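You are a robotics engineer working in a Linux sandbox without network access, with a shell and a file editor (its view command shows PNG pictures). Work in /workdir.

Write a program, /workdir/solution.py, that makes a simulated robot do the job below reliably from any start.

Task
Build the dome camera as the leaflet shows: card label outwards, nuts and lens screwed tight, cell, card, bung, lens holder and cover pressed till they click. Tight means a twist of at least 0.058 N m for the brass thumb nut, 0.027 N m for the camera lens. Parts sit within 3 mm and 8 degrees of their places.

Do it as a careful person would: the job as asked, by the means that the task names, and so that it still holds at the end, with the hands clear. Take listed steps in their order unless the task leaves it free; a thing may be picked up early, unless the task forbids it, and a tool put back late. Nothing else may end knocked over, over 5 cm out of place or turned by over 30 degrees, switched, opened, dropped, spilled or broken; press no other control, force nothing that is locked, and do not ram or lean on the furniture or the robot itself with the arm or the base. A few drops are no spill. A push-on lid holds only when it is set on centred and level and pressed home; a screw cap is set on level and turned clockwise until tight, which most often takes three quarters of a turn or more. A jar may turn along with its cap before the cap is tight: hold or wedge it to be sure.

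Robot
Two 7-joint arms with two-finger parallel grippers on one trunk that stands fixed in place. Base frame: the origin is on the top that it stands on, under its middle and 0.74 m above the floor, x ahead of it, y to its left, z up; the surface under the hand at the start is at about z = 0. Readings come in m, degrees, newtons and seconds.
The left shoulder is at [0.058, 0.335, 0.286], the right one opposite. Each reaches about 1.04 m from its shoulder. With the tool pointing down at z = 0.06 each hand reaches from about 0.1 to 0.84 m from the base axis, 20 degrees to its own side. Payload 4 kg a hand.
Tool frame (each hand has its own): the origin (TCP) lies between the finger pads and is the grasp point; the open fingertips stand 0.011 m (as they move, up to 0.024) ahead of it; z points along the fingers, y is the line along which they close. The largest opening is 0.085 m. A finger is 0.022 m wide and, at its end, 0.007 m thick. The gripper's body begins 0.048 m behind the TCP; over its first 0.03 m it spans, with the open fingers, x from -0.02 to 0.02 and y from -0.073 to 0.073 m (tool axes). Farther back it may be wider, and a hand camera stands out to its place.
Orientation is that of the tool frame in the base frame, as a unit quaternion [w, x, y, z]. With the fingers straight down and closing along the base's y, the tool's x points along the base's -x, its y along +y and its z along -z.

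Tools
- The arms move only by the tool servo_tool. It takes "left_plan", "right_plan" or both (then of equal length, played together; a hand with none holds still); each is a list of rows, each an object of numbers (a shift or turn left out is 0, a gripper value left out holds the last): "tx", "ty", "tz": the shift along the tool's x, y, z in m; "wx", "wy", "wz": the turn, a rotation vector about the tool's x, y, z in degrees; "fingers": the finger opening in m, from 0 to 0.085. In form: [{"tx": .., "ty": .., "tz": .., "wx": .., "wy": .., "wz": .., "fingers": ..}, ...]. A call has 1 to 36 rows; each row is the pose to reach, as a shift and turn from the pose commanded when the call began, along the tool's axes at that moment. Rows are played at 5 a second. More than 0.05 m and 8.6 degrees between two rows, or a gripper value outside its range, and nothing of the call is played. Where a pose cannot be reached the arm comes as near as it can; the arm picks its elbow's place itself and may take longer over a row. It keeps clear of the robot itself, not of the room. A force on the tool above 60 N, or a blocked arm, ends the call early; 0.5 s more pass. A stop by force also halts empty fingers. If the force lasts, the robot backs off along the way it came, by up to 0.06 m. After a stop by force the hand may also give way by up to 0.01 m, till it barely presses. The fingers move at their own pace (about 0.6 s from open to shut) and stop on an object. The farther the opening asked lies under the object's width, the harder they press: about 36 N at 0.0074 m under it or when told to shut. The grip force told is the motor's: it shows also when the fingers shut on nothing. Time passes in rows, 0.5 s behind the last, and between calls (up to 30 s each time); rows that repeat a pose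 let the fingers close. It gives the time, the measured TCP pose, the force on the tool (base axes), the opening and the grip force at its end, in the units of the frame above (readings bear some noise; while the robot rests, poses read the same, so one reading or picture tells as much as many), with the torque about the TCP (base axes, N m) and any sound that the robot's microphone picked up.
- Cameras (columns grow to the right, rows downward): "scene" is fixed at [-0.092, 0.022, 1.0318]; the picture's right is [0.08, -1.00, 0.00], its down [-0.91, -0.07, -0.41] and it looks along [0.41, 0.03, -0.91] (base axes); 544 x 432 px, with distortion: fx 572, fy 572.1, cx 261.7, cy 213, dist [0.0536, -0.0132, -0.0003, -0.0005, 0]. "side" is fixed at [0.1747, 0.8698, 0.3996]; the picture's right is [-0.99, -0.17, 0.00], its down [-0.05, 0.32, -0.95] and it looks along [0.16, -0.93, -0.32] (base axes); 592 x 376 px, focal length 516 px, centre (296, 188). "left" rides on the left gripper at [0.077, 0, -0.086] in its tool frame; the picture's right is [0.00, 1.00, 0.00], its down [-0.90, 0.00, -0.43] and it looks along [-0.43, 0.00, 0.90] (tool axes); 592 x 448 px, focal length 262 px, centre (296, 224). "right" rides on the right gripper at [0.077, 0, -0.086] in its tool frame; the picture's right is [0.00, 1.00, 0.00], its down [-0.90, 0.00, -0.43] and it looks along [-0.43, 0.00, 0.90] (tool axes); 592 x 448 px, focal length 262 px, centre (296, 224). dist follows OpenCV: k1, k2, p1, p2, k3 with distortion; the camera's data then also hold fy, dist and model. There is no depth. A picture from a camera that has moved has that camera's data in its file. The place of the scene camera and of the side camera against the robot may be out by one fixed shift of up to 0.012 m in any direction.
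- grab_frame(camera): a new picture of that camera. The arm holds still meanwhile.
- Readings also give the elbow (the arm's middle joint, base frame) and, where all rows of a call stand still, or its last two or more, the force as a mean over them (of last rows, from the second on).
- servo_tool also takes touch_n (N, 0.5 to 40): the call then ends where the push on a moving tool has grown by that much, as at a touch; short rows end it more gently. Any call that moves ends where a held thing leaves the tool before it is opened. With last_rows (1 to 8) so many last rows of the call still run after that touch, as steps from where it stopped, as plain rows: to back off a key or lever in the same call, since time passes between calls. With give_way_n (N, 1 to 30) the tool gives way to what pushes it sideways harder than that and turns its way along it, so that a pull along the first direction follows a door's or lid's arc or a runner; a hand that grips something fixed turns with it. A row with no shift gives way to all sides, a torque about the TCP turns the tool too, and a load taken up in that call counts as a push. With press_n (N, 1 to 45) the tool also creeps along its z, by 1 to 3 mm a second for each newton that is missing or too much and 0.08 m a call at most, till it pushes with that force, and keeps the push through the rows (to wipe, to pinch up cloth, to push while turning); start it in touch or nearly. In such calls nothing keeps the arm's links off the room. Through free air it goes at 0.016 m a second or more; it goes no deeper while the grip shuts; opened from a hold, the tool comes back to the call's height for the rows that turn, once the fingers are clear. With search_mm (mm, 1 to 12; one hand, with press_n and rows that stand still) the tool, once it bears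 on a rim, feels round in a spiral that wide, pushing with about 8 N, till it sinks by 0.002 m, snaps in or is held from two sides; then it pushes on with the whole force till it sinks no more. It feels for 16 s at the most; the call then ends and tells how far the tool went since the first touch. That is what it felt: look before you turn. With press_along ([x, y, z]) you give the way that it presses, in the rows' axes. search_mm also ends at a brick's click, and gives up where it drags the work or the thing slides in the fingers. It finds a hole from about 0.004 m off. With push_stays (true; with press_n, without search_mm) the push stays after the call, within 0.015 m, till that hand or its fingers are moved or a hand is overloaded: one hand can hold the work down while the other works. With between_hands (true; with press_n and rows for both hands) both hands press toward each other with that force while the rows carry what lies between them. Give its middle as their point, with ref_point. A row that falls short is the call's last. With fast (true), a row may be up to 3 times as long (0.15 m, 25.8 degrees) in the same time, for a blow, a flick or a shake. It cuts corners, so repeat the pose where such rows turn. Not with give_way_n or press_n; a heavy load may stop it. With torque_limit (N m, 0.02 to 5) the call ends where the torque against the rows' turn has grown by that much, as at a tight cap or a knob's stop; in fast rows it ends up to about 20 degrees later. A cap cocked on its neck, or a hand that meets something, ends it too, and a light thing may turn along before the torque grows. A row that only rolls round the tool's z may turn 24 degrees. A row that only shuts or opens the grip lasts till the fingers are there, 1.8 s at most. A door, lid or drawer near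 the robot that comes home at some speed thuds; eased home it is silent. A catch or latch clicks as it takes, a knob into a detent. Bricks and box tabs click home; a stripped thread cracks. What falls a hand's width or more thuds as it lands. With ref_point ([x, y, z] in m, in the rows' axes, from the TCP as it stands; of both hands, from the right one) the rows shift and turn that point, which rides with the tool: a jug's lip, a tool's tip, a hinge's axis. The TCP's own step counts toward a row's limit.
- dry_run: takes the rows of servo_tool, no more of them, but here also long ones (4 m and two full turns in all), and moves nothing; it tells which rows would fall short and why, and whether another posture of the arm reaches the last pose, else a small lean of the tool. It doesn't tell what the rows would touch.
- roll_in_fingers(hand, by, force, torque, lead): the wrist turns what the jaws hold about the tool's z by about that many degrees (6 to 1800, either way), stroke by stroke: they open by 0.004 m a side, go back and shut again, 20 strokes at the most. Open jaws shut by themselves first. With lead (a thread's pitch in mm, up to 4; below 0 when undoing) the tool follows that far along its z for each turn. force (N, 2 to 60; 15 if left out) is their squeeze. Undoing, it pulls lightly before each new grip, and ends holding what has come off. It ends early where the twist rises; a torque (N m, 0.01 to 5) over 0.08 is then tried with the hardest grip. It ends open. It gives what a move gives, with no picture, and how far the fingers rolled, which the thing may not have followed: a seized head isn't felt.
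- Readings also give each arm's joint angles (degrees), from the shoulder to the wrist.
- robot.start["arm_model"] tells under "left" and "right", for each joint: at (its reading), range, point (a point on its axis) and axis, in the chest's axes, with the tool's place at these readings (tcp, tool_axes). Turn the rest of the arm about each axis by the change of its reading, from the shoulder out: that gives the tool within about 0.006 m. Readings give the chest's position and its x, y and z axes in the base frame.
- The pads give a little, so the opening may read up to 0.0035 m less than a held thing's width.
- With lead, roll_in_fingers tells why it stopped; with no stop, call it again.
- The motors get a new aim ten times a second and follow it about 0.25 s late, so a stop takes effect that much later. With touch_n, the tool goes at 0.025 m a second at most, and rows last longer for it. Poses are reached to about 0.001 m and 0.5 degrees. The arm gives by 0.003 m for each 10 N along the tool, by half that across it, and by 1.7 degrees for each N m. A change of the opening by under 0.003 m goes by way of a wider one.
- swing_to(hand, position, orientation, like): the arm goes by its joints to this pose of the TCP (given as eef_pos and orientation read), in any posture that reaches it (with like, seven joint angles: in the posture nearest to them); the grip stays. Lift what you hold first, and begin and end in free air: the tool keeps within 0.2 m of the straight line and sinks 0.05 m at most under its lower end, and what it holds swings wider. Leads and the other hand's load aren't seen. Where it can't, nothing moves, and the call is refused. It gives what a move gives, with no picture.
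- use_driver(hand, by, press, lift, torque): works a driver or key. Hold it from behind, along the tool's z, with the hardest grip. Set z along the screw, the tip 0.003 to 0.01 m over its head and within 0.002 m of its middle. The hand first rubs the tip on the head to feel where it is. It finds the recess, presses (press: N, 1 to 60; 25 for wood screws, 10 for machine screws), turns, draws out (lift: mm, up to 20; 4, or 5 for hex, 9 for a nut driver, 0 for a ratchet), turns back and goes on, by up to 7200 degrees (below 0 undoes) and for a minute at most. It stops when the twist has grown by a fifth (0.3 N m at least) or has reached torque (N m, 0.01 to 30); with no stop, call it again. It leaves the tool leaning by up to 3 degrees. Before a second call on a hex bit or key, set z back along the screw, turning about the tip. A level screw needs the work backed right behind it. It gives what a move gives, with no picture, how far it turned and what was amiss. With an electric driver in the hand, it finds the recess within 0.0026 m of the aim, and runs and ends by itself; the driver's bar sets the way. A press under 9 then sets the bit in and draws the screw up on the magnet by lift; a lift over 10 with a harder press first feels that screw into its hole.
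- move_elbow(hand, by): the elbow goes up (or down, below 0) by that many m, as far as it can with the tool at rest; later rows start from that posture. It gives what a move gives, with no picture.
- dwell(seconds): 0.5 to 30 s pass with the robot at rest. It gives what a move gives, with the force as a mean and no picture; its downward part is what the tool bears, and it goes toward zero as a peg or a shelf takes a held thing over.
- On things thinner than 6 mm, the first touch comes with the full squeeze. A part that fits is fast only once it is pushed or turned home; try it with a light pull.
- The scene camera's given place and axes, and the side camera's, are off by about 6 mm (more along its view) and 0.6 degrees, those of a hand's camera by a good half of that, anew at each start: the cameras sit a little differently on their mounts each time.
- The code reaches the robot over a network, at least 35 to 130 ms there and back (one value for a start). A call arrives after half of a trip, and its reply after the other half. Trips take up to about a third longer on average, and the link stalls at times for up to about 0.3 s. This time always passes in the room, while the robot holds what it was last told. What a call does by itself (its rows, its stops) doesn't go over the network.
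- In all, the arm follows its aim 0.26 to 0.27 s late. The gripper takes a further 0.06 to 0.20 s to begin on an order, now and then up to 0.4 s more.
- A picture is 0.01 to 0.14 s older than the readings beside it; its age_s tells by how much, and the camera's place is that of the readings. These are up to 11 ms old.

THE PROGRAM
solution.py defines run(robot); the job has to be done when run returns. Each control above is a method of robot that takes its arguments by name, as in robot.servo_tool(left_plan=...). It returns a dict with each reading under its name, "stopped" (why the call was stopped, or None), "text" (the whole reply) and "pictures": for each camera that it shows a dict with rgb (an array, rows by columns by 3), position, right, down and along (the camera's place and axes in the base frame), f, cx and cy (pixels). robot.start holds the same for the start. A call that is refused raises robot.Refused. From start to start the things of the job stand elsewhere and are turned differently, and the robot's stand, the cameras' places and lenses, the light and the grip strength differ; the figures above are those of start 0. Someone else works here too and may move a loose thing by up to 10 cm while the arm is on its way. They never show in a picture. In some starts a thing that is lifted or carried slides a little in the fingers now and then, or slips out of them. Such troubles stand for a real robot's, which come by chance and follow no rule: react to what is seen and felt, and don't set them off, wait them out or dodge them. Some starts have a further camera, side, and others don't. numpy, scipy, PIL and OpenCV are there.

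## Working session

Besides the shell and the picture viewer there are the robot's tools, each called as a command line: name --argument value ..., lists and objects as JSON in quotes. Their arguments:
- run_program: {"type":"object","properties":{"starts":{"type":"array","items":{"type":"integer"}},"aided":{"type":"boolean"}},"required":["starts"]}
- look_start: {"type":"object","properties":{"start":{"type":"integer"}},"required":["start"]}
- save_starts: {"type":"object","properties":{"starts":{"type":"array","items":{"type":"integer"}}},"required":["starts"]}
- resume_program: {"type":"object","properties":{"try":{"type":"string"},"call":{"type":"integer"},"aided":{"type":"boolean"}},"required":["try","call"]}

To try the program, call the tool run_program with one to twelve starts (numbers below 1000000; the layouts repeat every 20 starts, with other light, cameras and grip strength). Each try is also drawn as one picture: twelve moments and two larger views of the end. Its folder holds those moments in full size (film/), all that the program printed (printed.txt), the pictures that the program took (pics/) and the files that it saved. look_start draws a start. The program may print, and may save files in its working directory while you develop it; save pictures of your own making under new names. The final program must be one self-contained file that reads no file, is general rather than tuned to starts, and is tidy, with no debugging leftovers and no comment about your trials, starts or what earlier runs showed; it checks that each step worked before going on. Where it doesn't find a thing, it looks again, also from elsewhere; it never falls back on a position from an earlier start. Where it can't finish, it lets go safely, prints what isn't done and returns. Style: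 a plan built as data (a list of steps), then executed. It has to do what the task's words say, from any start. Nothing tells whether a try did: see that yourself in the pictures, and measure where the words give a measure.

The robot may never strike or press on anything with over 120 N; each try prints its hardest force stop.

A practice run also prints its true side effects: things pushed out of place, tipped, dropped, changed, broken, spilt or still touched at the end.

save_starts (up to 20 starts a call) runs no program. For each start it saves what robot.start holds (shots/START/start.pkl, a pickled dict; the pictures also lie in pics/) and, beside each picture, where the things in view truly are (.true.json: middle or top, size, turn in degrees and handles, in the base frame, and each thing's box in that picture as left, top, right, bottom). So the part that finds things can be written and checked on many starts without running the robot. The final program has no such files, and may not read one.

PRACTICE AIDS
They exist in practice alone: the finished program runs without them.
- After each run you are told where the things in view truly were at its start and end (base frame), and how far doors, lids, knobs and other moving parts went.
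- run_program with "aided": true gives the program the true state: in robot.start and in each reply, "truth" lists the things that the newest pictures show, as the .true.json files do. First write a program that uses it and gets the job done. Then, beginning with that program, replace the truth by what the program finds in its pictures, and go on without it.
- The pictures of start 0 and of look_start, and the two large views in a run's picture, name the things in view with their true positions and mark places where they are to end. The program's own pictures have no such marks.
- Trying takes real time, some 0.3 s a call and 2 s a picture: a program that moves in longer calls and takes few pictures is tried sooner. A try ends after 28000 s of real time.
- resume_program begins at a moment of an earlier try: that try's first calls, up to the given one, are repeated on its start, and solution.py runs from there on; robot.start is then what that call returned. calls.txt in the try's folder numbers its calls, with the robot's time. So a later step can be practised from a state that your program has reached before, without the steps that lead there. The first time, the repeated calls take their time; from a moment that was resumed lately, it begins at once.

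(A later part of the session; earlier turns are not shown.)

```bash
cd /workdir && cat src/f_find.py
```

```text
# ---------------------------------------------------------------- finding the parts

FAINT, LIKELY, FAIR, PLAIN, SURE = 0.1, 0.15, 0.2, 0.27, 0.45


class Finder:
    """Looks for the base and the parts, and keeps the bench's knowledge of them true."""

    def __init__(self, hands, bench):
        self.hands, self.bench, self.rounds = hands, bench, 0

    def survey(self):
        """Finds the base and then all the parts. Those that the kit holds in stands are first looked for there."""
        self.find_base()
        self.bench.loose = [Part(kind, self.bench.home(kind)) for kind in HOMES]
        self.search()

    def find_base(self):
        views = []
        for x, y in ((0.33, 0.2), (0.42, 0.14), (0.28, 0.3)):
            for hand in sorted(self.hands, key=lambda hand: -hand.pose.at[1] * hand.side):
                hand.travel(Pose(np.array([x, y * hand.side, 0.27]), tool_axes(0)), WIDE)
                views.append(hand.look())
            base = find_base(views[-2:])
            if base.score > 0.12 and self.calibrate(base):
                return
        raise Trouble("the base is not to be seen")

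    def calibrate(self, base):
        """Looks at the base from all round with each hand. That tells how the cameras sit, and the base's true place."""
        self.bench.set_base(base.pose)
        found = []
        for hand in self.hands:
            hand.splay = np.degrees(np.arcsin(np.clip((base.pose.at[1] * hand.side + 0.065) / 0.28, 0, 0.85)))
        for hand in self.hands:
            views = []
            for yaw, lean in ((0, 0), (60, 25), (90, -25), (180, 0), (135, 25)):
                with suppress(Trouble):
                    hand.go(aimed(base.pose.at + Z * 0.02, 0.19, yaw * hand.side, lean))
                    views.append(hand.look())
            found.append(calibrate(views, hand.camera, base) if len(views) > 2 else Part(BASE, base.pose))
        self.bench.set_base(Pose(np.mean([part.pose.at for part in found], axis=0)))
        return min(part.score for part in found) > 0.35

    def follow_base(self, hand, covering=()):
        """The base has some play in its nest, so it is fitted anew to a close picture. Gives that picture."""
        view = hand.look([solid.moved(hand.pose) for solid in hand.load.solids()] if hand.load else [])
        assembly = best_shift([view], self.bench.assembly(), spots(0.005, 0.001), covering)
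        assembly = rated([view], align([view], assembly, (1, 1, 0, 0, 0, 0.7), covering=covering), covering)
        if assembly.score > FAIR:
            self.bench.move_base(assembly.pose)
        return view

    def shift_of(self, part, view):
        """How far the part truly is from its noted place, in a picture from right above it."""
        seen = rated([view], align([view], best_shift([view], part, spots(0.003, 0.0005)), (1, 1, 0, 0, 0, 0)))
        if seen.score < FAINT:
            raise Trouble("it is no longer there")
        return seen.pose.at - part.pose.at

    def confirm(self, hand, fitted):
        """Checks by sight that a part just let go sits at its place on the base. If not, it counts as loose again."""
        bench = self.bench
        views = [self.follow_base(hand, Part(fitted.kind, bench.base @ fitted.pose).solids())]
        part = Part(fitted.kind, bench.base @ fitted.pose)
        for closer in (False, True):
            views = self.close_views(part) if closer else views
            near = best_shift(views, part, spots(0.002, 0.001), bench.built())
            above = best_shift(views, part, np.outer(np.arange(3, 22, 0.5) * MM, Z), bench.built())
            if near.score > max(FAINT, above.score):
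                return
        bench.note(best([near, above]))
        raise Trouble("it is not seen in its place")

    def scout(self, centres, radius):
        """Pictures that together show the ground within the radius of the centres."""
        bench = self.bench
        cells = bench.site.at + np.array(list(product(np.arange(-0.34, 0.28, 0.02), np.arange(-0.48, 0.49, 0.02), [0.012])))
        tall = bench.leaflet() + TRUNK + [hand.column for hand in self.hands]
        cells = cells[(cells[:, 0] > 0) & (flat_distance(cells[:, None], centres).min(axis=1) < radius)
                      & np.all([solid.distance(cells) > 0.01 for solid in tall], axis=0)]
        aims = bench.site.at + np.array(list(product(np.arange(-0.25, 0.2, 0.07), np.arange(-0.4, 0.41, 0.08), [0.012])))
        twist, self.rounds = 17 * self.rounds, self.rounds + 1
        poses = [aimed(aim, 0.24, yaw + twist) for aim in aims if flat_distance(aim, centres).min() < radius + 0.1
                 for yaw in range(0, 360, 45)]
        options = list(product(self.hands, poses))
        framed = np.array([in_frame(pose, cells) for _, pose in options]).reshape(len(options), len(cells))
        wanted, views = np.ones(len(cells)), []
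        while len(views) < 24 and framed.size and (framed @ wanted).max() > min(2.5, 0.03 * len(cells)):
            gains = framed @ wanted / np.array([12 + hand.effort(pose) for hand, pose in options])
            for index in np.argsort(-gains)[:np.count_nonzero(gains > 0.3 * gains.max())]:
                (hand, pose), expected = options[index], framed[index].copy()
                framed[index] = False
                with suppress(Trouble):
                    if hand.can_reach(pose, WIDE):
                        hand.go(pose, WIDE)
                        views.append(hand.look(bench.leaflet()))
                        wanted *= np.where(self.bares(views[-1], cells), 0.01, np.where(expected, 0.5, 1))
                        break
        return views

    def bares(self, view, points):
        """Which points the picture shows, and not behind the cover."""
        rays, shown = np.linspace(points, view.pose.at, 24)[:12].reshape(-1, 3), view.shows(points)
        for solid in (solid for part in self.bench.loose if part.kind is COVER for solid in part.solids()):
            shown &= solid.distance(rays).reshape(12, -1).min(axis=0) > 0
        return shown

    def sightings(self, views, kind):
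        """The places where something of about that size stands out in the pictures and is not yet accounted for."""
        bench, points = self.bench, []
        known = [solid for part in bench.loose if part.checked or part.kind not in SCATTERED for solid in part.solids()]
        scale, height = (3, 0.7 * kind.height) if kind.large else (1, 0.004)
        for view in views:
            for ray in view.blobs(scale):
                point = view.point_on(ray, MAT_Z + height)
                point = view.point_on(ray, bench.floors(kind, point)[0] + height)
                if all(flat_distance(point, other) > 0.008 for other in points) and clearance(known, point[None]) > 0.002:
                    points.append(point)
        return points

    def guesses(self, views, kinds, odd):
        """The best fit of each kind to each thing that stands out in the pictures, the best first."""
        found = []
        for kind in kinds:
            for point in self.sightings(views, kind):
                near = sorted((view for view in views if view.shows(point[None])[0]),
                              key=lambda view: np.linalg.norm(view.pose.at - point))[:2]
                if near:
                    floor = self.bench.floors(kind, point)[0]
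                    found.append(fit(near, [resting(kind, axes, point, floor) for axes in stances(kind, odd)], 0.014 + 0.1 * kind.radius))
        return sorted((part for part in found if part.score > FAINT and self.bench.allows(part)), key=lambda part: -part.score)

    def search(self, trail=None):
        """Looks till every part of the kit is accounted for: along the trail first, then everywhere, then less strictly."""
        bench = self.bench
        everywhere = bench.site.at[None]
        rounds = [(trail, 0.125, PLAIN), (trail, 0.19, PLAIN)] * (trail is not None) + [(everywhere, 1, PLAIN), (everywhere, 1, FAIR)]
        for centres, radius, needed in rounds:
            if not bench.missing():
                return
            views, doubted = self.scout(centres, radius), []
            for large, odd in ((True, False), (False, False), (False, True), (True, True)):
                for guess in self.guesses(views, [kind for kind in bench.missing() if kind.large == large], odd):
                    rivals = bench.occupants(guess)
                    if guess.kind not in bench.missing() or any(rival.checked or rival.kind is guess.kind for rival in rivals):
                        continue
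                    if guess.score > SURE and not (odd or rivals):
                        bench.note(guess)
                    elif guess.score > max([LIKELY if odd or large else needed] + [0.7 * rival.score for rival in rivals]):
                        tried = [other for other in doubted if other.kind is guess.kind]
                        if len(tried) < 4 + 4 * odd and all(flat_distance(other.middle, guess.middle) > 0.015 for other in tried):
                            doubted.append(guess)
                            with suppress(Trouble):
                                self.inspect(guess, needed)

    def close_views(self, part):
        """Two pictures of the part from different sides."""
        point, views = part.middle, []
        distances = np.array([0.16, 0.21, 0.27]) + part.kind.height * (part.kind is COVER)
        options = [(hand, aimed(point, distance, yaw, lean), 4 * rank + abs(lean) / 8) for hand in self.hands
                   for rank, distance in enumerate(distances) for yaw in range(0, 360, 30) for lean in (0, 20, -25, -45)]
        solids = [solid for solid in self.bench.everything() if solid.distance(point[None])[0] > 0.002 and solid.bounds[1][2] > 0.03]
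        solids = [solid for solid in solids if not any(np.allclose(solid.pose.at, own.pose.at) for own in part.solids())]

        def cost(option):
            hand, pose, penalty = option
            apart = min([90] + [angle_between(pose.place(CAMERA_AT) - point, view.pose.at - point) for view in views])
            return hand.effort(pose) + penalty + max(0, 35 - apart)

        for _ in range(2):
            options.sort(key=cost)
            while options:
                hand, pose, _ = options.pop(0)
                ray = np.linspace(point, pose.place(CAMERA_AT), 30)[3:]
                with suppress(Trouble):
                    if clearance(solids, ray, below=0) > 0.005 and hand.can_reach(pose, WIDE):
                        hand.go(pose, WIDE)
                        views.append(hand.look())
                        break
        if not views:
            raise Trouble(f"no hand gets a look at the {part.kind.name}")
        return views

    def identify(self, views, guess):
        """The kind and the stance that fit best to close pictures of a guess."""
        bench, point = self.bench, guess.middle
        covering = [solid for solid in bench.fixtures + bench.built()
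                    if 0.011 < solid.bounds[1][2] < 0.1 and solid.distance(point[None])[0] < guess.kind.radius + 0.01]

        def best_of(kind, odd):
            poses = [resting(kind, axes, point, floor) for floor in bench.floors(kind, point) for axes in stances(kind, odd)]
            part = fit(views, poses + [guess] * (kind is guess.kind), 0.007, covering)
            return part if bench.allows(part) else replace(part, score=0)

        part = fit(views, [guess], 0.004, covering)
        if not (bench.at_home(part) and part.score > PLAIN):
            kinds = [kind for kind in bench.unfitted() if kind in SCATTERED] if guess.kind in SCATTERED else [guess.kind]
            part = best(best_of(kind, False) for kind in kinds)
            part = best([part] + [best_of(kind, True) for kind in dict.fromkeys((guess.kind, part.kind))])
        for spread, reaches in [((1.5, 1.5, 1.5, 6, 6, 3), (3, 2, 1.5))] + [((3, 3, 4, 8, 8, 4), (8, 6, 4, 2.5, 1.5))] * part.kind.large:
            free = rated(views, align(views, part, spread, reaches, covering), covering)
            if free.merit > part.merit + 0.03 and free.pose.tilt > 5 and angle_between(free.pose.axes[:, 2], part.pose.axes[:, 2]) > 3:
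                part = free
        return self.right_way(views, part, guess) if part.kind in SCATTERED and 45 < part.pose.tilt < 135 else part

    def right_way(self, views, part, guess):
        """Decides which end of a lying part is its top. In doubt it is as it was, or away from the mat off which it fell."""
        offset = MAT.pose.local(self.bench.mat.local(part.middle))
        outward = unit(offset - np.clip(offset, -MAT.half, MAT.half)) * [1, 1, 0]
        expected = 2 * guess.pose.axes[:, 2] * guess.checked + Z + 0.5 * outward

        def likelihood(option):
            marks = rate(views, Part(GROOVES, option.pose), covering=option.solids()) if part.kind is CAPSULE else rate(views, option)
            return marks[0] + 0.04 * np.sign(option.pose.axes[:, 2] @ expected)

        return max(part, part.reversed(), key=likelihood)

    def inspect(self, guess, needed):
        """Takes a close look at a guess and notes what truly is there. Gives that part, or None."""
        bench = self.bench
        part = self.identify(self.close_views(guess), guess)
        bench.loose = [other for other in bench.loose if other not in bench.occupants(guess)]
        if part.merit < needed or not bench.allows(part):
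            return None
        if bench.at_home(part) and not guess.checked:
            bench.set_mat(bench.mat.at + part.pose.at - bench.home(part.kind).at)
        part.checked = True
        bench.note(part)
        return part

    def locate(self, kind):
        """A loose part of that kind, just seen from close by. One that lies in the base comes first."""
        bench, trail = self.bench, None
        for _ in range(5):
            if not any(part.kind is kind for part in bench.loose):
                self.search(trail)
            guess = min((part for part in bench.loose if part.kind is kind), default=None,
                        key=lambda part: (flat_distance(part.middle, bench.base.at) > BASE.radius, -part.merit))
            if guess is None:
                break
            part, trail = self.inspect(guess, np.clip(0.7 * guess.merit, LIKELY, PLAIN)), guess.middle[None]
            if part and part.kind is kind:
                return part
            self.search(trail)
        raise Trouble(f"the {kind.name} is not to be found")
```

```bash
cd /workdir && cat src/g_plan.py
```

```text
# ---------------------------------------------------------------- choosing a grasp

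APPROACH, LIFT = 0.06, 0.02
TO_PICK, TO_SQUEEZE_IN, TO_RELEASE = 0.012, 0.006, 0.003
HANDOVER_Z = 0.075


@dataclass
class Grip:
    """How a kind of part is held.

    In mm: its width between the pads, the band of its height on which they can bear, and the heights over its foot that
    the fingertips may have, the best first. In degrees: the turn after which it fits its place again, and the yaws and
    leans that the hand may take.
    """
    width: float
    band: tuple
    tips: tuple
    symmetry: int = 15
    yaws: tuple = (0,)
    leans: tuple = (0,)

    @property
    def spins(self):
        return [Pose(np.zeros(3), turn(Z * yaw)) for yaw in range(0, 360, self.symmetry)]


FLAT_TIPS = (-3, -1, 0.6)
GRIPS = {
    CELL: Grip(14, (0, 25), (14, 18)),
    CAPSULE: Grip(13, (0, 24), (12, 17)),
    BUNG: Grip(18.8, (9, 19), (11, 14)),
    CARD: Grip(2.1, (0, 32), (20, 24), 360, (90, -90), tuple(range(-50, 51, 10))),
    BLUE_BOARD: Grip(56, (0, 1.6), FLAT_TIPS, 360, (90, -90, 0, 180)),
    GREEN_BOARD: Grip(56, (0, 1.6), FLAT_TIPS, 360, (90, -90, 0, 180)),
    SPACER: Grip(12, (0, 12), (4, 8)),
    NUT: Grip(13.8, (0, 10), (5.3,)),
    HOLDER: Grip(20, (0, 12), (5.5, 8), 90),
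    RING: Grip(50, (0, 5), (-1, 1.5), 360, tuple(range(0, 360, 15))),
    LENS: Grip(20, (7, 20.5), (10, 14)),
    COLLAR: Grip(30.6, (0, 18), (6, 12)),
    COVER: Grip(55.5, (55, 65), (54,)),
}


@dataclass(eq=False)
class Hold:
    """The tool's pose in a part's frame and the width between its pads, with a cost.

    For a thin part that lies flat the fingertips scrape along the ground. On the mat the part is let go at the tilt.
    """
    pose: Pose
    width: float
    cost: float
    scrapes: bool = False
    tilt: float = 0.0

    def drop(self, kind):
        """How far the part has to fall when it is let go, as the fingertips stand out below it."""
        up, tips = turn(Y * self.tilt)[2], self.pose.place(fingertips(self.width))
        return max(0, (kind.corners @ up).min() - (tips @ up).min() + 0.001)


@dataclass
class Move:
    """A way to carry a part to a goal in the base's frame: its seat, a spot for staging, or where a relay takes it on."""
    hand: Hand
    part: Part
    grasp: Pose
    hold: Hold
    spare: float
    goal: Pose
    staging: bool = False
    relay: "Move" = None


def visit(pose):
    """The way down to a pose and off again."""
    lifted = pose.shifted(Z * LIFT)
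    return [pose.backed(APPROACH / 2), pose, lifted, lifted.backed(APPROACH / 2), lifted.backed(APPROACH)]


@lru_cache(maxsize=None)
def fingertips(*openings):
    """Points round the ends of the pads at these openings."""
    rim = mm(*[(x, 0, 0) for x in (-11, -4, 4, 11)], *product((-11, 11), [0], (-4, -8, -12, -16)))
    return np.vstack([rim + Y * side * (opening / 2 + thick) + Z * tip_reach(opening)
                      for opening, side, thick in product(openings, (1, -1), (0, 0.007))])


def plain_holds(kind):
    """The holds in which the part can be fitted."""
    grip = GRIPS[kind]
    return [Hold(Pose(Z * tips * MM, tool_axes(yaw, lean)).backed(tip_reach(grip.width * MM)), grip.width * MM,
                 abs(lean) / 4 + 10 * rank, grip.band[1] - tips < 2)
            for (rank, tips), yaw, lean in product(enumerate(grip.tips), grip.yaws, grip.leans)]


def edge_holds():
    """The holds of the card by its long edges, from either face, which leave its upper end free."""
    width, half = 2 * CARD.radius, CARD.pieces[0].half[0]
    return [Hold(Pose(Z * 0.007 + X * face * (tips * MM - half), turn(Y * face * 90) @ tool_axes(yaw)).backed(tip_reach(width)),
                 width, 10 * rank, tips > 0)
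            for (rank, tips), face, yaw in product(enumerate(FLAT_TIPS), (1, -1), (0, 180))]


def slanted_holds(kind, pitch, tilt):
    """The holds at that pitch in the part's frame from which it can be let go at the tilt, the best first."""
    grip, axes, holds = GRIPS[kind], tool_axes(0, pitch), []
    line, tip = np.linspace(*grip.band, 21)[:, None] * Z * MM, tip_reach(grip.width * MM)
    for across, depth in product(np.arange(-13.5, 14, 1.5), np.arange(-3, 12, 1.0)):
        pose = Pose(line.mean(axis=0) - axes @ (mm(across, 0, -depth) + Z * tip), axes)
        x, _, z = pose.local(line).T
        bearing = np.ptp(grip.band) * np.mean((np.abs(x) < 0.010) & (z < tip - 0.001))
        if bearing >= min(2, 0.9 * np.ptp(grip.band)):
            hold = Hold(pose, grip.width * MM, tilt ** 2 / 400 + abs(pitch - tilt) / 25 + abs(across) / 50 + 25 / bearing, tilt=tilt)
            drop = hold.drop(kind)
            holds += [replace(hold, cost=hold.cost + drop / MM)] * int(drop < 0.0055)
    return sorted(holds, key=lambda hold: hold.cost)


class Planner:
    """Chooses the hand and the grasp for a part, and a new one after a grasp that went wrong."""

    def __init__(self, hands, bench):
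        self.hands, self.bench, self.spoilt = hands, bench, []

    def ranked(self, hands, options, part, width, spare):
        """The options (cost, tool pose, details) that a hand can take without touching anything, the best first."""
        solids, barred = self.bench.everything(part) + [hand.column for hand in self.hands], set()
        shape = np.vstack([hand_points(width), hand_points(width + spare)])
        margins = np.clip((-0.02 - shape[:, 2]) * 0.15, 0, 0.008)
        queue = [(cost + hand.effort(pose) / 8 + self.doubt(hand, pose), index, False, hand, pose, details)
                 for index, (hand, (cost, pose, details)) in enumerate(product(hands, options))]
        heapify(queue)
        while queue:
            cost, index, measured, hand, pose, details = heappop(queue)
            place = (hand, *np.round(pose.at / 0.03), *np.round(pose.axes, 1).ravel())
            if place in barred:
                continue
            if not measured:
                gap = min(clearance(solids, pose.place(shape) + Z * rise, margins, below=0.0003) for rise in (0, LIFT))
                if gap > 0.0003:
                    heappush(queue, (cost + 10 * max(0, 1 - gap / 0.006) ** 2, index, True, hand, pose, details))
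                continue
            if hand.can_reach(pose.backed(APPROACH), width + spare, visit(pose), part):
                yield hand, pose, details
            barred.add(place)

    def doubt(self, hand, pose):
        return 4 * sum(move.hand is hand and np.linalg.norm(move.grasp.at - pose.at) < 0.02
                       and np.linalg.norm(rotvec_of(move.grasp.axes.T @ pose.axes)) < 35 for move in self.spoilt)

    def moves(self, hands, part, picks, spare, goals_for):
        """The moves, best first, that join one of the picks (cost, tool pose, hold) to one of its goals (cost, pose)."""
        tried = set()
        for hand, grasp, hold in self.ranked(hands, picks, part, picks[0][2].width, spare) if picks else ():
            if (hand, hold) not in tried:
                tried.add((hand, hold))
                places = [(cost, self.bench.base @ goal @ hold.pose, goal) for cost, goal in goals_for(hand, hold)]
                places = [(cost + abs(wrap(pose.yaw - grasp.yaw)) / 120, pose, goal) for cost, pose, goal in places]
                for _, _, goal in self.ranked([hand], places, part, hold.width, TO_RELEASE):
                    yield Move(hand, part, grasp, hold, spare, goal)

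    def choose(self, part, seat, may_stage):
        """The next move for a part: to its seat if possible, and with the fingers well open if possible."""
        for spare in (TO_PICK, TO_SQUEEZE_IN):
            steady = part.pose.tilt < (60 if part.kind is CARD else 5)
            move = self.to_seat(self.hands, part, plain_holds(part.kind), seat, spare) if steady else None
            if move is None and may_stage:
                move = self.to_other_hand(part, seat, spare) if part.kind is CARD else self.to_mat(part, spare)
            if move:
                return move
        raise Trouble("no hand can take hold of it")

    def to_seat(self, hands, part, holds, seat, spare):
        """A move that takes the part straight to its seat in one of these holds, or None."""
        spins = GRIPS[part.kind].spins
        picks = [(hold, part.pose @ spin @ hold.pose) for hold in holds for spin in spins]
        picks = [(hold.cost + (180 - pose.tilt) / 4, pose, hold) for hold, pose in picks]
        return next(self.moves(hands, part, picks, spare, lambda hand, hold: [(0, seat @ spin) for spin in spins]), None)

    def to_other_hand(self, part, seat, spare):
        """A move that holds the card up by its edges, so that the other hand can take it by its faces; or None."""
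        picks = [(hold.cost, part.pose @ hold.pose, hold) for hold in edge_holds()]
        spots, pinches = self.free_spots(part), [hold for hold in plain_holds(CARD) if hold.cost < 3]

        def goals_for(hand, hold):
            normal = unit(-Z - Y * hand.side) * hold.pose.axes[0, 2]
            top = unit(Z - Y * hand.side)
            return [(cost + 10 * abs(spot[1]) + abs(yaw) / 30,
                     self.bench.base.inverse() @ Pose(np.r_[spot[:2], HANDOVER_Z], turn(Z * yaw) @ np.c_[normal, np.cross(top, normal), top]))
                    for cost, spot in spots for yaw in (0, 30, -30)]

        for move in islice(self.moves(self.hands, part, [pick for pick in picks if pick[1].tilt > 120], spare, goals_for), 30):
            move.relay = self.to_seat([move.hand.other], Part(CARD, self.bench.base @ move.goal), pinches, seat, TO_PICK)
            if move.relay:
                return move
        return None

    def to_mat(self, part, spare):
        """A move that stands the part up on a free spot of the mat, or else lays it down there; or None.

        A stubby part may be let go at a tilt, from which it rights itself.
        """
        kind, grip = part.kind, GRIPS[part.kind]
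        tips = fingertips(grip.width * MM + spare, grip.width * MM)
        near = [solid for solid in self.bench.everything(part) if solid.distance(part.middle[None])[0] < kind.radius + 0.04]
        steady = 0.45 * np.degrees(np.arctan(kind.pieces[0].half[0] / (kind.height / 2)))
        tilts = [0] + [tilt for tilt in (10, -10, 20, -20, 90, -90) if part.pose.tilt > 45 and not steady < abs(tilt) < 90]
        sides = [part.pose @ spin @ Pose(np.zeros(3), turn(Z * yaw)) for spin in grip.spins for yaw in grip.yaws]
        picks = [(hold.cost + 20, part.pose @ hold.pose, hold) for hold in plain_holds(kind) if hold.scrapes and part.pose.tilt < 5]
        for pitch in range(-180, 180, 10):
            fingers = tool_axes(0, pitch)[:, 2]
            spun = [pose for pose in sides if pose.axes[2] @ fingers < -0.55 and abs(pose.axes[2, 1]) < 0.52]
            for holds in (slanted_holds(kind, pitch, tilt) for tilt in tilts if spun and -55 <= pitch - tilt <= 42):
                points = np.reshape([hold.pose.place(tips) for hold in holds], (-1, 3))
                for pose in spun:
                    gaps = np.min([solid.distance(pose.place(points)) for solid in near + [TABLE]], axis=0).reshape(-1, len(tips))
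                    slant = 12 * abs(pose.axes[2, 1]) + 4 * (1 + pose.axes[2] @ fingers)
                    picks += [(holds[i].cost + slant, pose @ holds[i].pose, holds[i]) for i in np.flatnonzero(gaps.min(axis=1) > 0.001)[:6]]
        spots = self.free_spots(part)

        def goals_for(hand, hold):
            floor = MAT_Z + hold.drop(kind)
            return [(cost, self.bench.base.inverse() @ resting(kind, turn(Z * yaw) @ turn(Y * hold.tilt), spot, floor).pose)
                    for cost, spot in spots for yaw in range(0, 360, 30)]

        return next((replace(move, staging=True) for move in self.moves(self.hands, part, picks, spare, goals_for)), None)

    def free_spots(self, part):
        """Places on the mat with room for a hand round the part, each with a cost that grows away from the base."""
        bench = self.bench
        standing = [solid for solid in bench.everything(part) if solid.bounds[1][2] > MAT_Z + 0.002]
        grid = mm(*product(range(-80, 141, 30), range(-330, 331, 30), [12]))
        return [(10 * np.linalg.norm(offset), bench.mat.place(offset)) for offset in grid
                if clearance(standing, bench.mat.place(offset)[None], max(1.4 * part.kind.radius + 0.01, 0.036)) > 0]
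```

```bash
cd /workdir && cat src/h_build.py
```

```text
# ---------------------------------------------------------------- building

CARRY_Z = 0.05
ARM_GIVE = 0.00015


@dataclass
class Step:
    """A part goes to its place on the base (mm).

    The heights (mm) are those of its foot: where it meets its socket, where a light push leaves it, and where it ends.
    It is left lying, pressed till it clicks, or screwed on a thread of some pitch (mm) till the twist (N m) is reached.
    The fingertips can press on it at the opening of its rim (mm).
    """
    kind: Kind
    place: tuple
    mouth: float
    rest: float
    height: float
    clicks: bool = False
    pitch: float = 0.0
    twist: float = 0.0
    rim: float = 0.0

    @property
    def seat(self):
        return Pose(mm(*self.place, self.height))


class Builder:
    """Carries out the steps."""

    def __init__(self, robot):
        self.link, self.bench = Link(robot), Bench()
        self.hands = left, right = [Hand(self.link, name, self.bench) for name in ("left", "right")]
        left.other, right.other = right, left
        self.finder, self.planner = Finder(self.hands, self.bench), Planner(self.hands, self.bench)
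        self.done, self.move = [], None

    def do(self, step):
        """Carries out one step. After a mishap the part is looked for and taken up anew."""
        self.link.latched &= not step.clicks
        for _ in range(10):
            part, self.move = self.finder.locate(step.kind), None
            try:
                seat = self.attempt(step, part)
            except Trouble as trouble:
                print(f"Trying the {step.kind.name} again: {trouble}.")
                part.score, seat = min(part.score, FAIR), None
                self.recover(self.move)
            if seat:
                self.bench.fit(Part(step.kind, seat))
                self.done.append(step)
                return self.relatch()
        raise Trouble(f"the {step.kind.name} does not go into its place")

    def attempt(self, step, part):
        """One go at a step. Gives the seat that the part has taken, or None if it was only stood up on the mat."""
        seat = self.seated(part, step)
        if seat and not step.twist:
            if step.clicks:
                self.push(step, (12, 20, 30, 40))
            return seat
        move = self.planner.choose(part, step.seat, may_stage=not seat)
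        self.take(move)
        if not seat:
            self.lift(move.hand)
            if move.staging:
                return self.set_down(move.hand, self.bench.base @ move.goal)
            move = self.hand_over(move) if move.relay else move
            self.insert(move.hand, step, move.goal)
        self.fasten(move.hand, step, move.goal)
        if not (seat or step.clicks):
            self.finder.confirm(move.hand, Part(step.kind, move.goal))
        return move.goal

    def seated(self, part, step):
        """The seat in which the part already is, in the base's frame, or None."""
        pose = self.bench.base.inverse() @ part.pose
        seat = min((step.seat @ spin for spin in GRIPS[part.kind].spins), key=lambda seat: abs(wrap(seat.yaw - pose.yaw)))
        square = part.kind.period < 90 or abs(wrap(seat.yaw - pose.yaw)) < 6
        return seat if square and pose.tilt < 7 and flat_distance(pose.at, seat.at) < 0.0025 and pose.at[2] < (step.rest + 3) * MM else None

    def take(self, move):
        """Closes the fingers on the part."""
        self.move, hand, part, width = move, move.hand, move.part, move.hold.width
        opening, grasp = min(WIDE, width + move.spare), move.grasp
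        hand.go(grasp.backed(APPROACH), opening, visit(grasp))
        above = tip_reach(opening) + 0.006 - grasp.local(part.pose.place(part.kind.corners))[:, 2].min()
        hand.move(grasp.backed(above), opening)
        if part.kind is not COVER and width > 0.005:
            grasp = grasp.shifted(self.finder.shift_of(part, hand.look()))
        hand.settle(grasp.backed(above))
        hand.servo(between(hand.aim, grasp), touch_n=4)
        if np.linalg.norm(hand.pose.at - grasp.at) > 0.003:
            raise Trouble("the fingers met something")
        hand.settle(grasp)
        if move.hold.scrapes:
            hand.grip(width + 0.004)
            hand.servo([hand.aim.backed(-depth * MM) for depth in (0.5, 1, 1.5, 2)], touch_n=1.5)
        hand.grip(0)
        if abs(hand.opening - width) > min(0.004, width / 2):
            self.bench.empty_grasps.append(part)
            raise Trouble("it is not between the fingers")
        self.bench.loose = [other for other in self.bench.loose if other is not part]
        hand.width = hand.opening
        hand.load = Part(part.kind, move.hold.pose.inverse().shifted(hand.pose.local(grasp.at) * [1, 0, 1]))

    def check_load(self, hand):
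        if not hand.holds():
            raise Trouble("it slipped out of the fingers")

    def lift(self, hand, rise=LIFT):
        """Draws the held part straight up, and then back till it is clear of what lies about."""
        raised = hand.pose.shifted(Z * rise)
        hand.servo(between(hand.aim, raised), touch_n=12)
        self.check_load(hand)
        if hand.pose.at[2] < raised.at[2] - 0.005:
            raise Trouble("it is stuck")
        lowest = hand.pose.place(hand.shape(hand.opening))[:, 2].min()
        hand.move(hand.aim.backed(np.clip((lowest - CARRY_Z) / hand.aim.axes[2, 2], 0.005, APPROACH)))

    def bring(self, hand, goal, rise):
        """Carries the held part to that far above its goal."""
        last = goal @ hand.load.pose.inverse()
        hand.go(last.shifted(Z * rise), onward=visit(last))
        self.check_load(hand)

    def hand_over(self, move):
        """Passes the held part to the other hand. Gives the move with which that hand goes on."""
        giver, relay = move.hand, move.relay
        self.bring(giver, relay.part.pose, 0)
        giver.settle(giver.aim)
        self.take(relay)
        giver.load = None
        giver.grip(move.hold.width + TO_PICK)
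        giver.move(giver.aim.backed(APPROACH))
        self.check_load(relay.hand)
        return relay

    def lower(self, hand, goal, start):
        """Lowers the held part from that far above its goal till it bears on something."""
        last = goal @ hand.load.pose.inverse()
        hand.settle(last.shifted(Z * start), 0.0003)
        hand.servo([last.shifted(Z * rise) for rise in np.linspace(start, -0.004, int(start / 0.002) + 3)[1:]], touch_n=3)
        self.check_load(hand)

    def press(self, hand, force, rows=8, **options):
        """Presses straight down, and gives way to any load from the side."""
        side = hand.read("wrist_force") * [1, 1, 0]
        eased = hand.aim.shifted(side * ARM_GIVE * (np.linalg.norm(side) > 3 and not options))
        return hand.servo([eased] * rows, press_n=force, press_along=(-hand.aim.axes[2]).tolist(), **options)

    def insert(self, hand, step, goal):
        """Brings the held part to its socket and feels it in."""
        top = max(solid.bounds[1][2] for solid in self.bench.built())
        self.bring(hand, self.bench.base @ goal, top + 0.011 - goal.at[2])
        self.finder.follow_base(hand)
        self.lower(hand, self.bench.base @ goal, (step.mouth + 5 - step.height) * MM)
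        if hand.foot < (step.mouth - 2) * MM:
            self.press(hand, 6, 6)
        sank = False
        for search in (3, 5):
            self.check_load(hand)
            if hand.foot < (step.rest + (5 if sank else 2)) * MM or step.clicks and self.link.latched:
                return
            sank = "sank" in str(self.press(hand, 6, 5, search_mm=search)["stopped"]) and hand.foot < (step.mouth - 2) * MM
        self.check_load(hand)
        if hand.foot > (step.mouth - 2 if step.clicks else min(step.mouth - 2, step.rest + 5)) * MM:
            raise Trouble("it does not find its socket")

    def release(self, hand, spare):
        """Takes the weight off, lets go and withdraws. Gives the part as it was left."""
        self.press(hand, 1, 6)
        part, hand.load = Part(hand.load.kind, hand.pose @ hand.load.pose, SURE, True), None
        hand.grip(hand.width + spare + 0.007 * (part.kind is COVER) + 0.0006)
        hand.move(hand.aim.backed(APPROACH))
        return part

    def set_down(self, hand, goal):
        """Sets the held part down on the mat, or where it came from."""
        self.bring(hand, goal, 0.04)
        self.lower(hand, goal, 0.02)
        if hand.foot > goal.at[2] + 0.004:
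            self.press(hand, 6, 5, search_mm=3)
        self.bench.note(self.release(hand, TO_SQUEEZE_IN))

    def recover(self, move):
        """After a mishap: a part still held goes back, the hands come clear, and a part that fell is looked for."""
        if move is None:
            return
        self.planner.spoilt.append(move)
        hand, trail = move.hand, np.linspace(move.grasp.at, move.hand.pose.at, 8)
        with suppress(Trouble):
            if hand.holds():
                self.lift(hand, max(0.01, 0.075 - hand.foot))
                self.set_down(hand, self.bench.home(CARD) if move.part.pose.at[2] > 0.06 else move.grasp @ move.hold.pose.inverse())
        self.let_go(hand)
        self.let_go(hand.other)
        self.finder.search(trail)

    def let_go(self, hand):
        """Lowers what is held onto whatever is under it, and brings the open hand up clear."""
        with suppress(Trouble):
            if hand.holds():
                hand.servo(between(hand.aim, hand.aim.shifted(-Z * hand.foot)), touch_n=3)
                self.bench.note(self.release(hand, TO_RELEASE))
        hand.load = None
        with suppress(Trouble):
            if hand.pose.at[2] < EXITS[0][0] - 0.02:
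                hand.grip(hand.opening + TO_RELEASE * (hand.read("finger_force") > 5))
                hand.move(hand.aim.backed(APPROACH))

    def fasten(self, hand, step, goal):
        """Makes the held part fast in its seat and lets go."""
        self.bench.note(Part(step.kind, self.bench.base @ goal, SURE, True))
        if step.twist:
            return self.screw(hand, step, goal)
        for force in (8, 13, 18) * step.clicks:
            if not self.link.latched:
                self.press(hand, force)
        self.release(hand, TO_RELEASE)
        if step.clicks and not self.link.latched:
            raise Trouble("it needs a harder push than the grip bears")

    def screw(self, hand, step, goal):
        """Turns the part on its thread till it is tight. A stop that comes early has to come twice."""
        self.press(hand, 2, 6)
        opening, hand.load = hand.opening + 0.008, None
        expected, rolled, stops, why = 360 * (step.rest - step.height) / step.pitch, 0, 0, ""
        while stops <= (rolled < 0.85 * expected) and rolled < 2 * expected + 720 and "nothing" not in why:
            if hand.opening > opening - 0.004:
                hand.settle(Pose(np.r_[self.bench.base.place(goal.at)[:2], hand.aim.at[2]], tool_axes(hand.aim.yaw)))
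            reply = self.link.call("roll_in_fingers", hand=hand.name, by=720, force=20, torque=step.twist, lead=step.pitch)
            hand.aim, why = hand.pose, str(reply["stopped"])
            rolled += max(reply.get("fingers rolled", 0), 45)
            stops = stops + 1 if "twist" in why else 0
        hand.grip(opening)
        hand.move(hand.aim.backed(APPROACH))
        if not stops:
            raise Trouble("it does not come tight")

    def push(self, step, forces):
        """Presses on the step's part with the fingertips, ever harder, till a catch has snapped."""
        opening, top = step.rim * MM, self.bench.base.place(mm(*step.place, step.rest) + Z * step.kind.height)
        options = [(0, Pose(top + Z * 0.003, tool_axes(yaw)).backed(tip_reach(opening)), None) for yaw in range(0, 360, 15)]
        for hand, pose, _ in islice(self.planner.ranked(self.hands, options, None, opening, 0), int(not self.link.latched)):
            hand.go(pose.backed(APPROACH), opening, visit(pose))
            hand.settle(pose.backed(0.003))
            hand.servo([pose.backed(-depth * MM) for depth in range(-1, 11, 2)], touch_n=2)
            for force in forces:
                if not self.link.latched:
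                    self.press(hand, force)
            self.press(hand, 1, 6)
            hand.move(hand.aim.backed(APPROACH))
        if not self.link.latched:
            raise Trouble("it does not click")

    def relatch(self):
        """If a catch has sprung open under later parts, it is pressed home again through the uppermost that can pass it on."""
        try:
            self.push(next(step for step in reversed(self.done) if not step.twist), (3, 8, 15))
        except Trouble:
            print(f"A catch under the {self.done[-1].kind.name} has sprung open and does not click again.")

    def withdraw(self):
        for hand in self.hands:
            self.let_go(hand)
        for hand in self.hands:
            with suppress(Trouble):
                hand.park()


PLAN = [
    Step(CELL, (6, -45.3), 24, 15, 14, clicks=True),
    Step(CAPSULE, (6, 45.3), 23.5, 14, 14),
    Step(BUNG, (45.2, -22), 23.5, 18.5, 16.3, clicks=True),
    Step(CARD, (-46.6, 0), 29, 16, 16, clicks=True),
    Step(BLUE_BOARD, (0, 0), 43, 20, 20),
    *(Step(SPACER, stud, 43, 21.7, 21.7) for stud in STUDS),
    Step(GREEN_BOARD, (0, 0), 43, 33.6, 33.6),
    *(Step(NUT, stud, 43, 39.2, 35.2, pitch=0.8, twist=0.12) for stud in STUDS),
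    Step(HOLDER, (0, 0), 39.2, 35.2, 35.2, clicks=True),
    Step(RING, (0, 0), 55.2, 47.3, 47.3, rim=36),
    Step(LENS, (0, 0), 54, 50.3, 48.2, pitch=0.5, twist=0.07),
    Step(COLLAR, (0, 0), 69.2, 53, 53, rim=22),
    Step(COVER, (0, 0), 22.5, 15.3, 14, clicks=True),
]


def run(robot):
    builder = Builder(robot)
    try:
        builder.finder.survey()
        for step in PLAN:
            builder.do(step)
        print("The dome camera is built.")
    except Exception as trouble:
        print(f"Stopped, because {trouble}. Not fitted: {', '.join(step.kind.name for step in PLAN[len(builder.done):])}.")
    builder.withdraw()
```

```bash
cd /workdir/dev && cat v1.py && cat c3.py && cat t9.py && cat t11.py && cat vx.py
```

```text
# replays identify on logged close views: v1.py GLOB [kind filter]
from vx import *
import re
cv2.setNumThreads(1)
IM=[];LB=[];KINDS={k.name:k for k in KIT}
for run in sorted(glob.glob('/workdir/runs/'+sys.argv[1])):
    ms,mk,ck=dataset2(run.split('/')[-1]);byi={m['index']:m for m in ms};pics=[];out=[];cks={int(f[-6:-4]):pickle.load(open(f,'rb')) for f in glob.glob(run+'/ck*.pkl')}
    def bench_at(i):
        c=cks[i];b=Bench();b.set_base(Pose(c['mat']));b.base=Pose(*c['base']);up=lambda t:Part(KINDS[t[0]],Pose(t[1],t[2]),t[3],t[4])
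        b.loose=[up(p) for p in c['loose']];b.fitted=[up(p) for p in c['fitted']];return b
    b=bench_at(min(cks));seen=set()
    for l in open(run+'/log.txt'):
        m=re.match(r'\d+ PIC (\d+)',l)
        if m: pics.append(int(m[1]))
        m=re.match(r'# === STEP (\d+)',l)
        if m: b=bench_at(int(m[1]))
        m=re.match(r'# identify (\d) views: (.*?) \[(.*?)\] tilt (\d+) yaw (\S+) s (\S+) (?:ERR \[(.*?)\] true tilt (\d+) yaw (\S+))?',l)
        if not m or (len(sys.argv)>2 and not re.search(sys.argv[2],m[2])): continue
        k=KINDS[m[2]];c=np.array(m[3].split(),float)/1e3;ok=bool(m[7]) and np.linalg.norm(np.array(m[7].split(),float))<4 or k is COVER
        key=(m[2],tuple((c*100).round()),m[8])
        if key in seen or (ok and k in SCATTERED and float(m[6])>.45 and int(m[8])<5): continue
        seen.add(key);vs=[mk(byi[i]) for i in pics[-int(m[1]):]];t0=time.time()
        g=Part(k,Pose(c-Z*k.height/2,turn(Z*float(m[5])*(int(m[4])<5))));p=Finder([],b).identify(vs,g)
        if len(sys.argv)>3 and p.merit>float(sys.argv[3]) and (not ok or p.pose.tilt>3): IM+=[show(v,[p]*j,p.middle,max(.022,p.kind.radius*1.5),150) for v,j in ((vs[0],0),(vs[0],1),(vs[-1],1))];LB+=['%s %.2f'%(p.kind.name,p.score),'t%d'%p.pose.tilt,'']
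        e=(p.middle-c)*1e3+(np.array(m[7].split(),float) if m[7] else 0)
        out.append('%s%s %s>%s%.2f t%d%s%s'%('' if ok else '**',k.name,m[6],'' if p.kind is k else p.kind.name+' ',p.merit,p.pose.tilt,'' if b.allows(p) else ' NO',' e%s/t%s'%(e.round(1),m[8]) if ok and (np.abs(e).max()>1.2 or p.pose.tilt>3) else ''))
    print(run[-7:],', '.join(out),flush=True)
if IM: mont(IM,'/workdir/v/a.png',6,LB)
from vx import *
import collections
want=sys.argv[1:]
for name in want:
  k=KN[name];col=collections.defaultdict(list);sc=[]
  for run in sorted(glob.glob('/workdir/runs/011_*')):
    ms,mk,ck=dataset2(run.split('/')[-1]);c=[]
    for m in ms:
        for t in m['truth'] or []:
            if SHORT.get(t['name'])==name and t['tilt']<3 and t['foot_top_z'][0]<.02 and m['tag']=='close':
                X=np.array(t['centre']);u,d=pj(m,X)
                if 200<u[0]<390 and 150<u[1]<290 and 0<d<.23: c.append((m,t))
    r=[]
    for m,t in c[:2]:
        v=mk(m);p=Part(k,Pose(np.r_[t['centre'][:2],HOMES[k][2]*MM if k in HOMES else t['foot_top_z'][0]],turn(Z*(t['yaw']+90))))
        p=align([v],best_shift([v],p,spots(.002,.0005)),(1,1,0,0,0,2));e,cc,sh=v.match(p,np.zeros((1,3)))[:,0];r.append('%.2f*%.2f'%(e,cc))
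        eye=p.pose.local(v.pose.at);f=np.flatnonzero(np.sum(unit(eye-k.skin)*k.normals,axis=1)>.25);f=f[unhidden(k.pieces,k.skin[f],eye)]
        cols=lookup(v.colours,v.project(p.pose.place(k.skin[f]))[None])[0]-np.outer(.6*(np.clip(k.normals[f,2],0,1)-1),np.eye(3)[0])
        for i,q in zip(f,cols): col[[n for n,w in PAINTS.items() if np.allclose(w,k.paints[i])][0]].append(q)
    sc.append(' '.join(r))
  print(name,sc)
  for n,q in col.items(): print('   ',n,len(q),np.median(q,0).round(2),(np.ptp(np.percentile(q,[16,84],axis=0),axis=0)/2).round(2),PAINTS[n])
from fake import *
import fake
fake.Finder=Oracle;Hand.look=lambda *a:None
def why(s,joints,solids,shape):
    if joints is None: return 'noik'
    if s.slack(joints)<2.5: return 'lim j%d'%(np.minimum(joints-s.limits[:,0],s.limits[:,1]-joints).argmin()+1)
    c,r=s.balls(joints)
    for q in solids:
        if clearance([q],c[14:],r[14:])<.004: return 'link %s'%q.pose.at.round(2)
    if clearance([s.column],c[36:],r[36:])<.004: return 'wristcol'
    for q in solids+[s.column]:
        if clearance([q],s.forward(joints)[0].place(shape))<.004: return 'hand %s'%q.pose.at.round(2)
of=Arm.room;ot=Arm.travel;W=[]
def fits(s,j,so,sh):
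    r=of(s,j,so,sh)
    if r<.004 and W and W[0]: W.append(why(s,j,so,sh))
    return r
def travel(s,goal,fingers=None,onward=()):
    try: ot(s,goal,fingers,onward)
    except Trouble as e:
        if 'no clear' in str(e):
            W[:]=[1]
            try: ot(s,goal,fingers,onward)
            except Trouble: pass
            from collections import Counter
            print('from',s.aim.at,round(s.aim.yaw),s.joints.round(),'to',goal.at,round(goal.yaw),'tilt',round(180-goal.tilt),'other',s.other.pose.at,Counter(W[1:]).most_common(7));W[:]=[]
        raise
Arm.room=fits;Arm.travel=travel
for i in sys.argv[1:]:
    f=Fake(int(i));Oracle.fake=f;print('===',i);f.say=lambda *a:print(*a) if '!!' in a[0] or 'SET' in a[0] or 'GRIP' in a[0] and (a[-2]!='tool tilt 0' or a[-1]!='part tilt 0') else None;t0=time.time();run(f);print('cpu',round(time.time()-t0),'sim',round(f.t),flush=True)
from vx import *
cv2.setNumThreads(1)
rng=np.random.default_rng(0)
for r in RUNS[int(sys.argv[1]):10:2]:
    ms,l,A,cams,B,b=dataset(r);bench=Bench();bench.set_base(Pose(b));F=Finder([],bench);T={};out=[];t0=time.time()
    for m in ms:
        for t in m['truth']:
            if SHORT.get(t['name']) in KN: T[t['name'],tuple(np.round(t['centre'],2))]=t
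    for t in T.values():
        k=KN[SHORT[t['name']]];c=np.array(t['centre']);cand=[]
        for m in ms:
            u,d=pj(m,c)
            if .1<d<.26+.1*(k is COVER) and 60<u[0]<530 and 60<u[1]<270 and any(np.allclose(q['centre'],c,atol=.003) for q in m['truth']): cand.append((float(d),m['index'],m))
        cand=[x[2] for x in sorted(cand)]
        if not cand: continue
        second=next((m for m in cand if angle_between(m['position']-c,cand[0]['position']-c)>25),None)
        vs=[mkview(m,l,A,cams[m['camera']]) for m in [cand[0],second] if m]
        g=Part(k,Pose(b+mm(*HOMES[k]))) if k in HOMES else resting(k,np.eye(3),c+rng.normal(0,.001,3),bench.floors(c)[0])
        p=F.identify(vs,g);e=(p.middle-c)*1e3;bad=p.kind is not k or abs(p.pose.tilt-t['tilt'])>6 or np.abs(e).max()>1.6 or p.score<.3 or (k is HOLDER and abs(wrap(p.pose.yaw-t['yaw'],90))>3)
        out.append('%s%d %.2f'%(k.name[-4:],len(vs),p.score)+(' <<%s t%d/%d e%s ax%s>>'%(p.kind.name[-4:],p.pose.tilt,t['tilt'],e.round(1),p.pose.axes[:,2].round(1)) if bad or t['tilt']>5 else ''))
    print(r[-7:],'%.0fs'%(time.time()-t0),', '.join(out),flush=True)
import time,os
os.environ['OMP_NUM_THREADS']=os.environ['OPENBLAS_NUM_THREADS']='1'
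from ds import *
import ds
for f in sorted(glob.glob('/workdir/src/*.py')): exec(compile(open(f).read().replace('from dataclasses','from dataclasses'),f,'exec'),globals())
KN={'cell':CELL,'capsule':CAPSULE,'bung':BUNG,'card':CARD,'blue board':BLUE_BOARD,'spacer':SPACER,'green board':GREEN_BOARD,'nut':NUT,'holder':HOLDER,'ring':RING,'lens':LENS,'collar':COLLAR,'cover':COVER}
class FR:
    def __init__(s,start): s.start=start
def arms_of(start):
    l=Link(FR(start));A={h:Arm(l,h,list) for h in('left','right')};A['left'].other=A['right'];A['right'].other=A['left'];return l,A
def mkview(m,l,A,cam,extra=()):
    l.reading=m['reading'];a=A[m['camera']]
    c,r=a.balls(a.joints)
    hid=[s.moved(a.pose) for s in hand_blocks(a.opening)[:9]]+[Solid(Pose(x),np.full(3,y),True) for x,y in zip(c[:30:2],r[:30:2])]+a.other.body()+TRUNK+list(extra)
    v=View(dict(m,rgb=ds.rgb(m),position=a.pose.place(CAMERA_AT)),cam,hid);v.m=m;v.tool=a.pose;return v
def show(v,parts,X,half,size,gain=1.5,covering=()):
    u=v.project(np.array(X));h=half/v.pose.local(np.array(X))[2]*v.focus;s=size/(2*h)
    M=np.array([[s,0,size/2-s*u[0]],[0,s,size/2-s*u[1]]])
    im=np.clip(cv2.warpAffine(cv2.imread(v.m['file']),M,(size,size),flags=cv2.INTER_CUBIC)*gain,0,255).astype(np.uint8)
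    for p in parts:
        pts=outline(p.kind,p.pose.local(v.pose.at),[c.moved(p.pose.inverse()) for c in covering])[0];px=v.project(p.pose.place(pts));fr=lookup(v.free,px[None])[0]
        for q,f in zip(px@M[:,:2].T+M[:,2],fr): cv2.circle(im,tuple(np.round(q).astype(int).tolist()),1,(0,0,255) if f>.99 else (255,0,0),-1)
    return im
def dataset(r,cal={}):
    if not cal: cal.update(pickle.load(open('/workdir/v/cal.pkl','rb')))
    s,ms=load(r);l,A=arms_of(s);cams={};B={}
    for h in A:
        at,ax,cast,bp,ba,b=cal[r,h] if (r,h) in cal else pickle.load(open(f'{r}/cal_{h}.pkl','rb'));cams[h]=Camera();cams[h].offset=Pose(at,ax);cams[h].cast=cast;B[h]=Pose(bp,ba)
    return ms,l,A,cams,B,b
def dataset2(r):
    r='/workdir/runs/'+r;s,ms=load(r);l,A=arms_of(s);ck=pickle.load(open(sorted(glob.glob(r+'/ck*.pkl'))[0],'rb'));cams={}
    for h,t in zip(('left','right'),ck['hands']): cams[h]=Camera();cams[h].offset=Pose(t[0],t[1]);cams[h].cast=t[2]
    return ms,lambda m:mkview(m,l,A,cams[m['camera']]),ck
```

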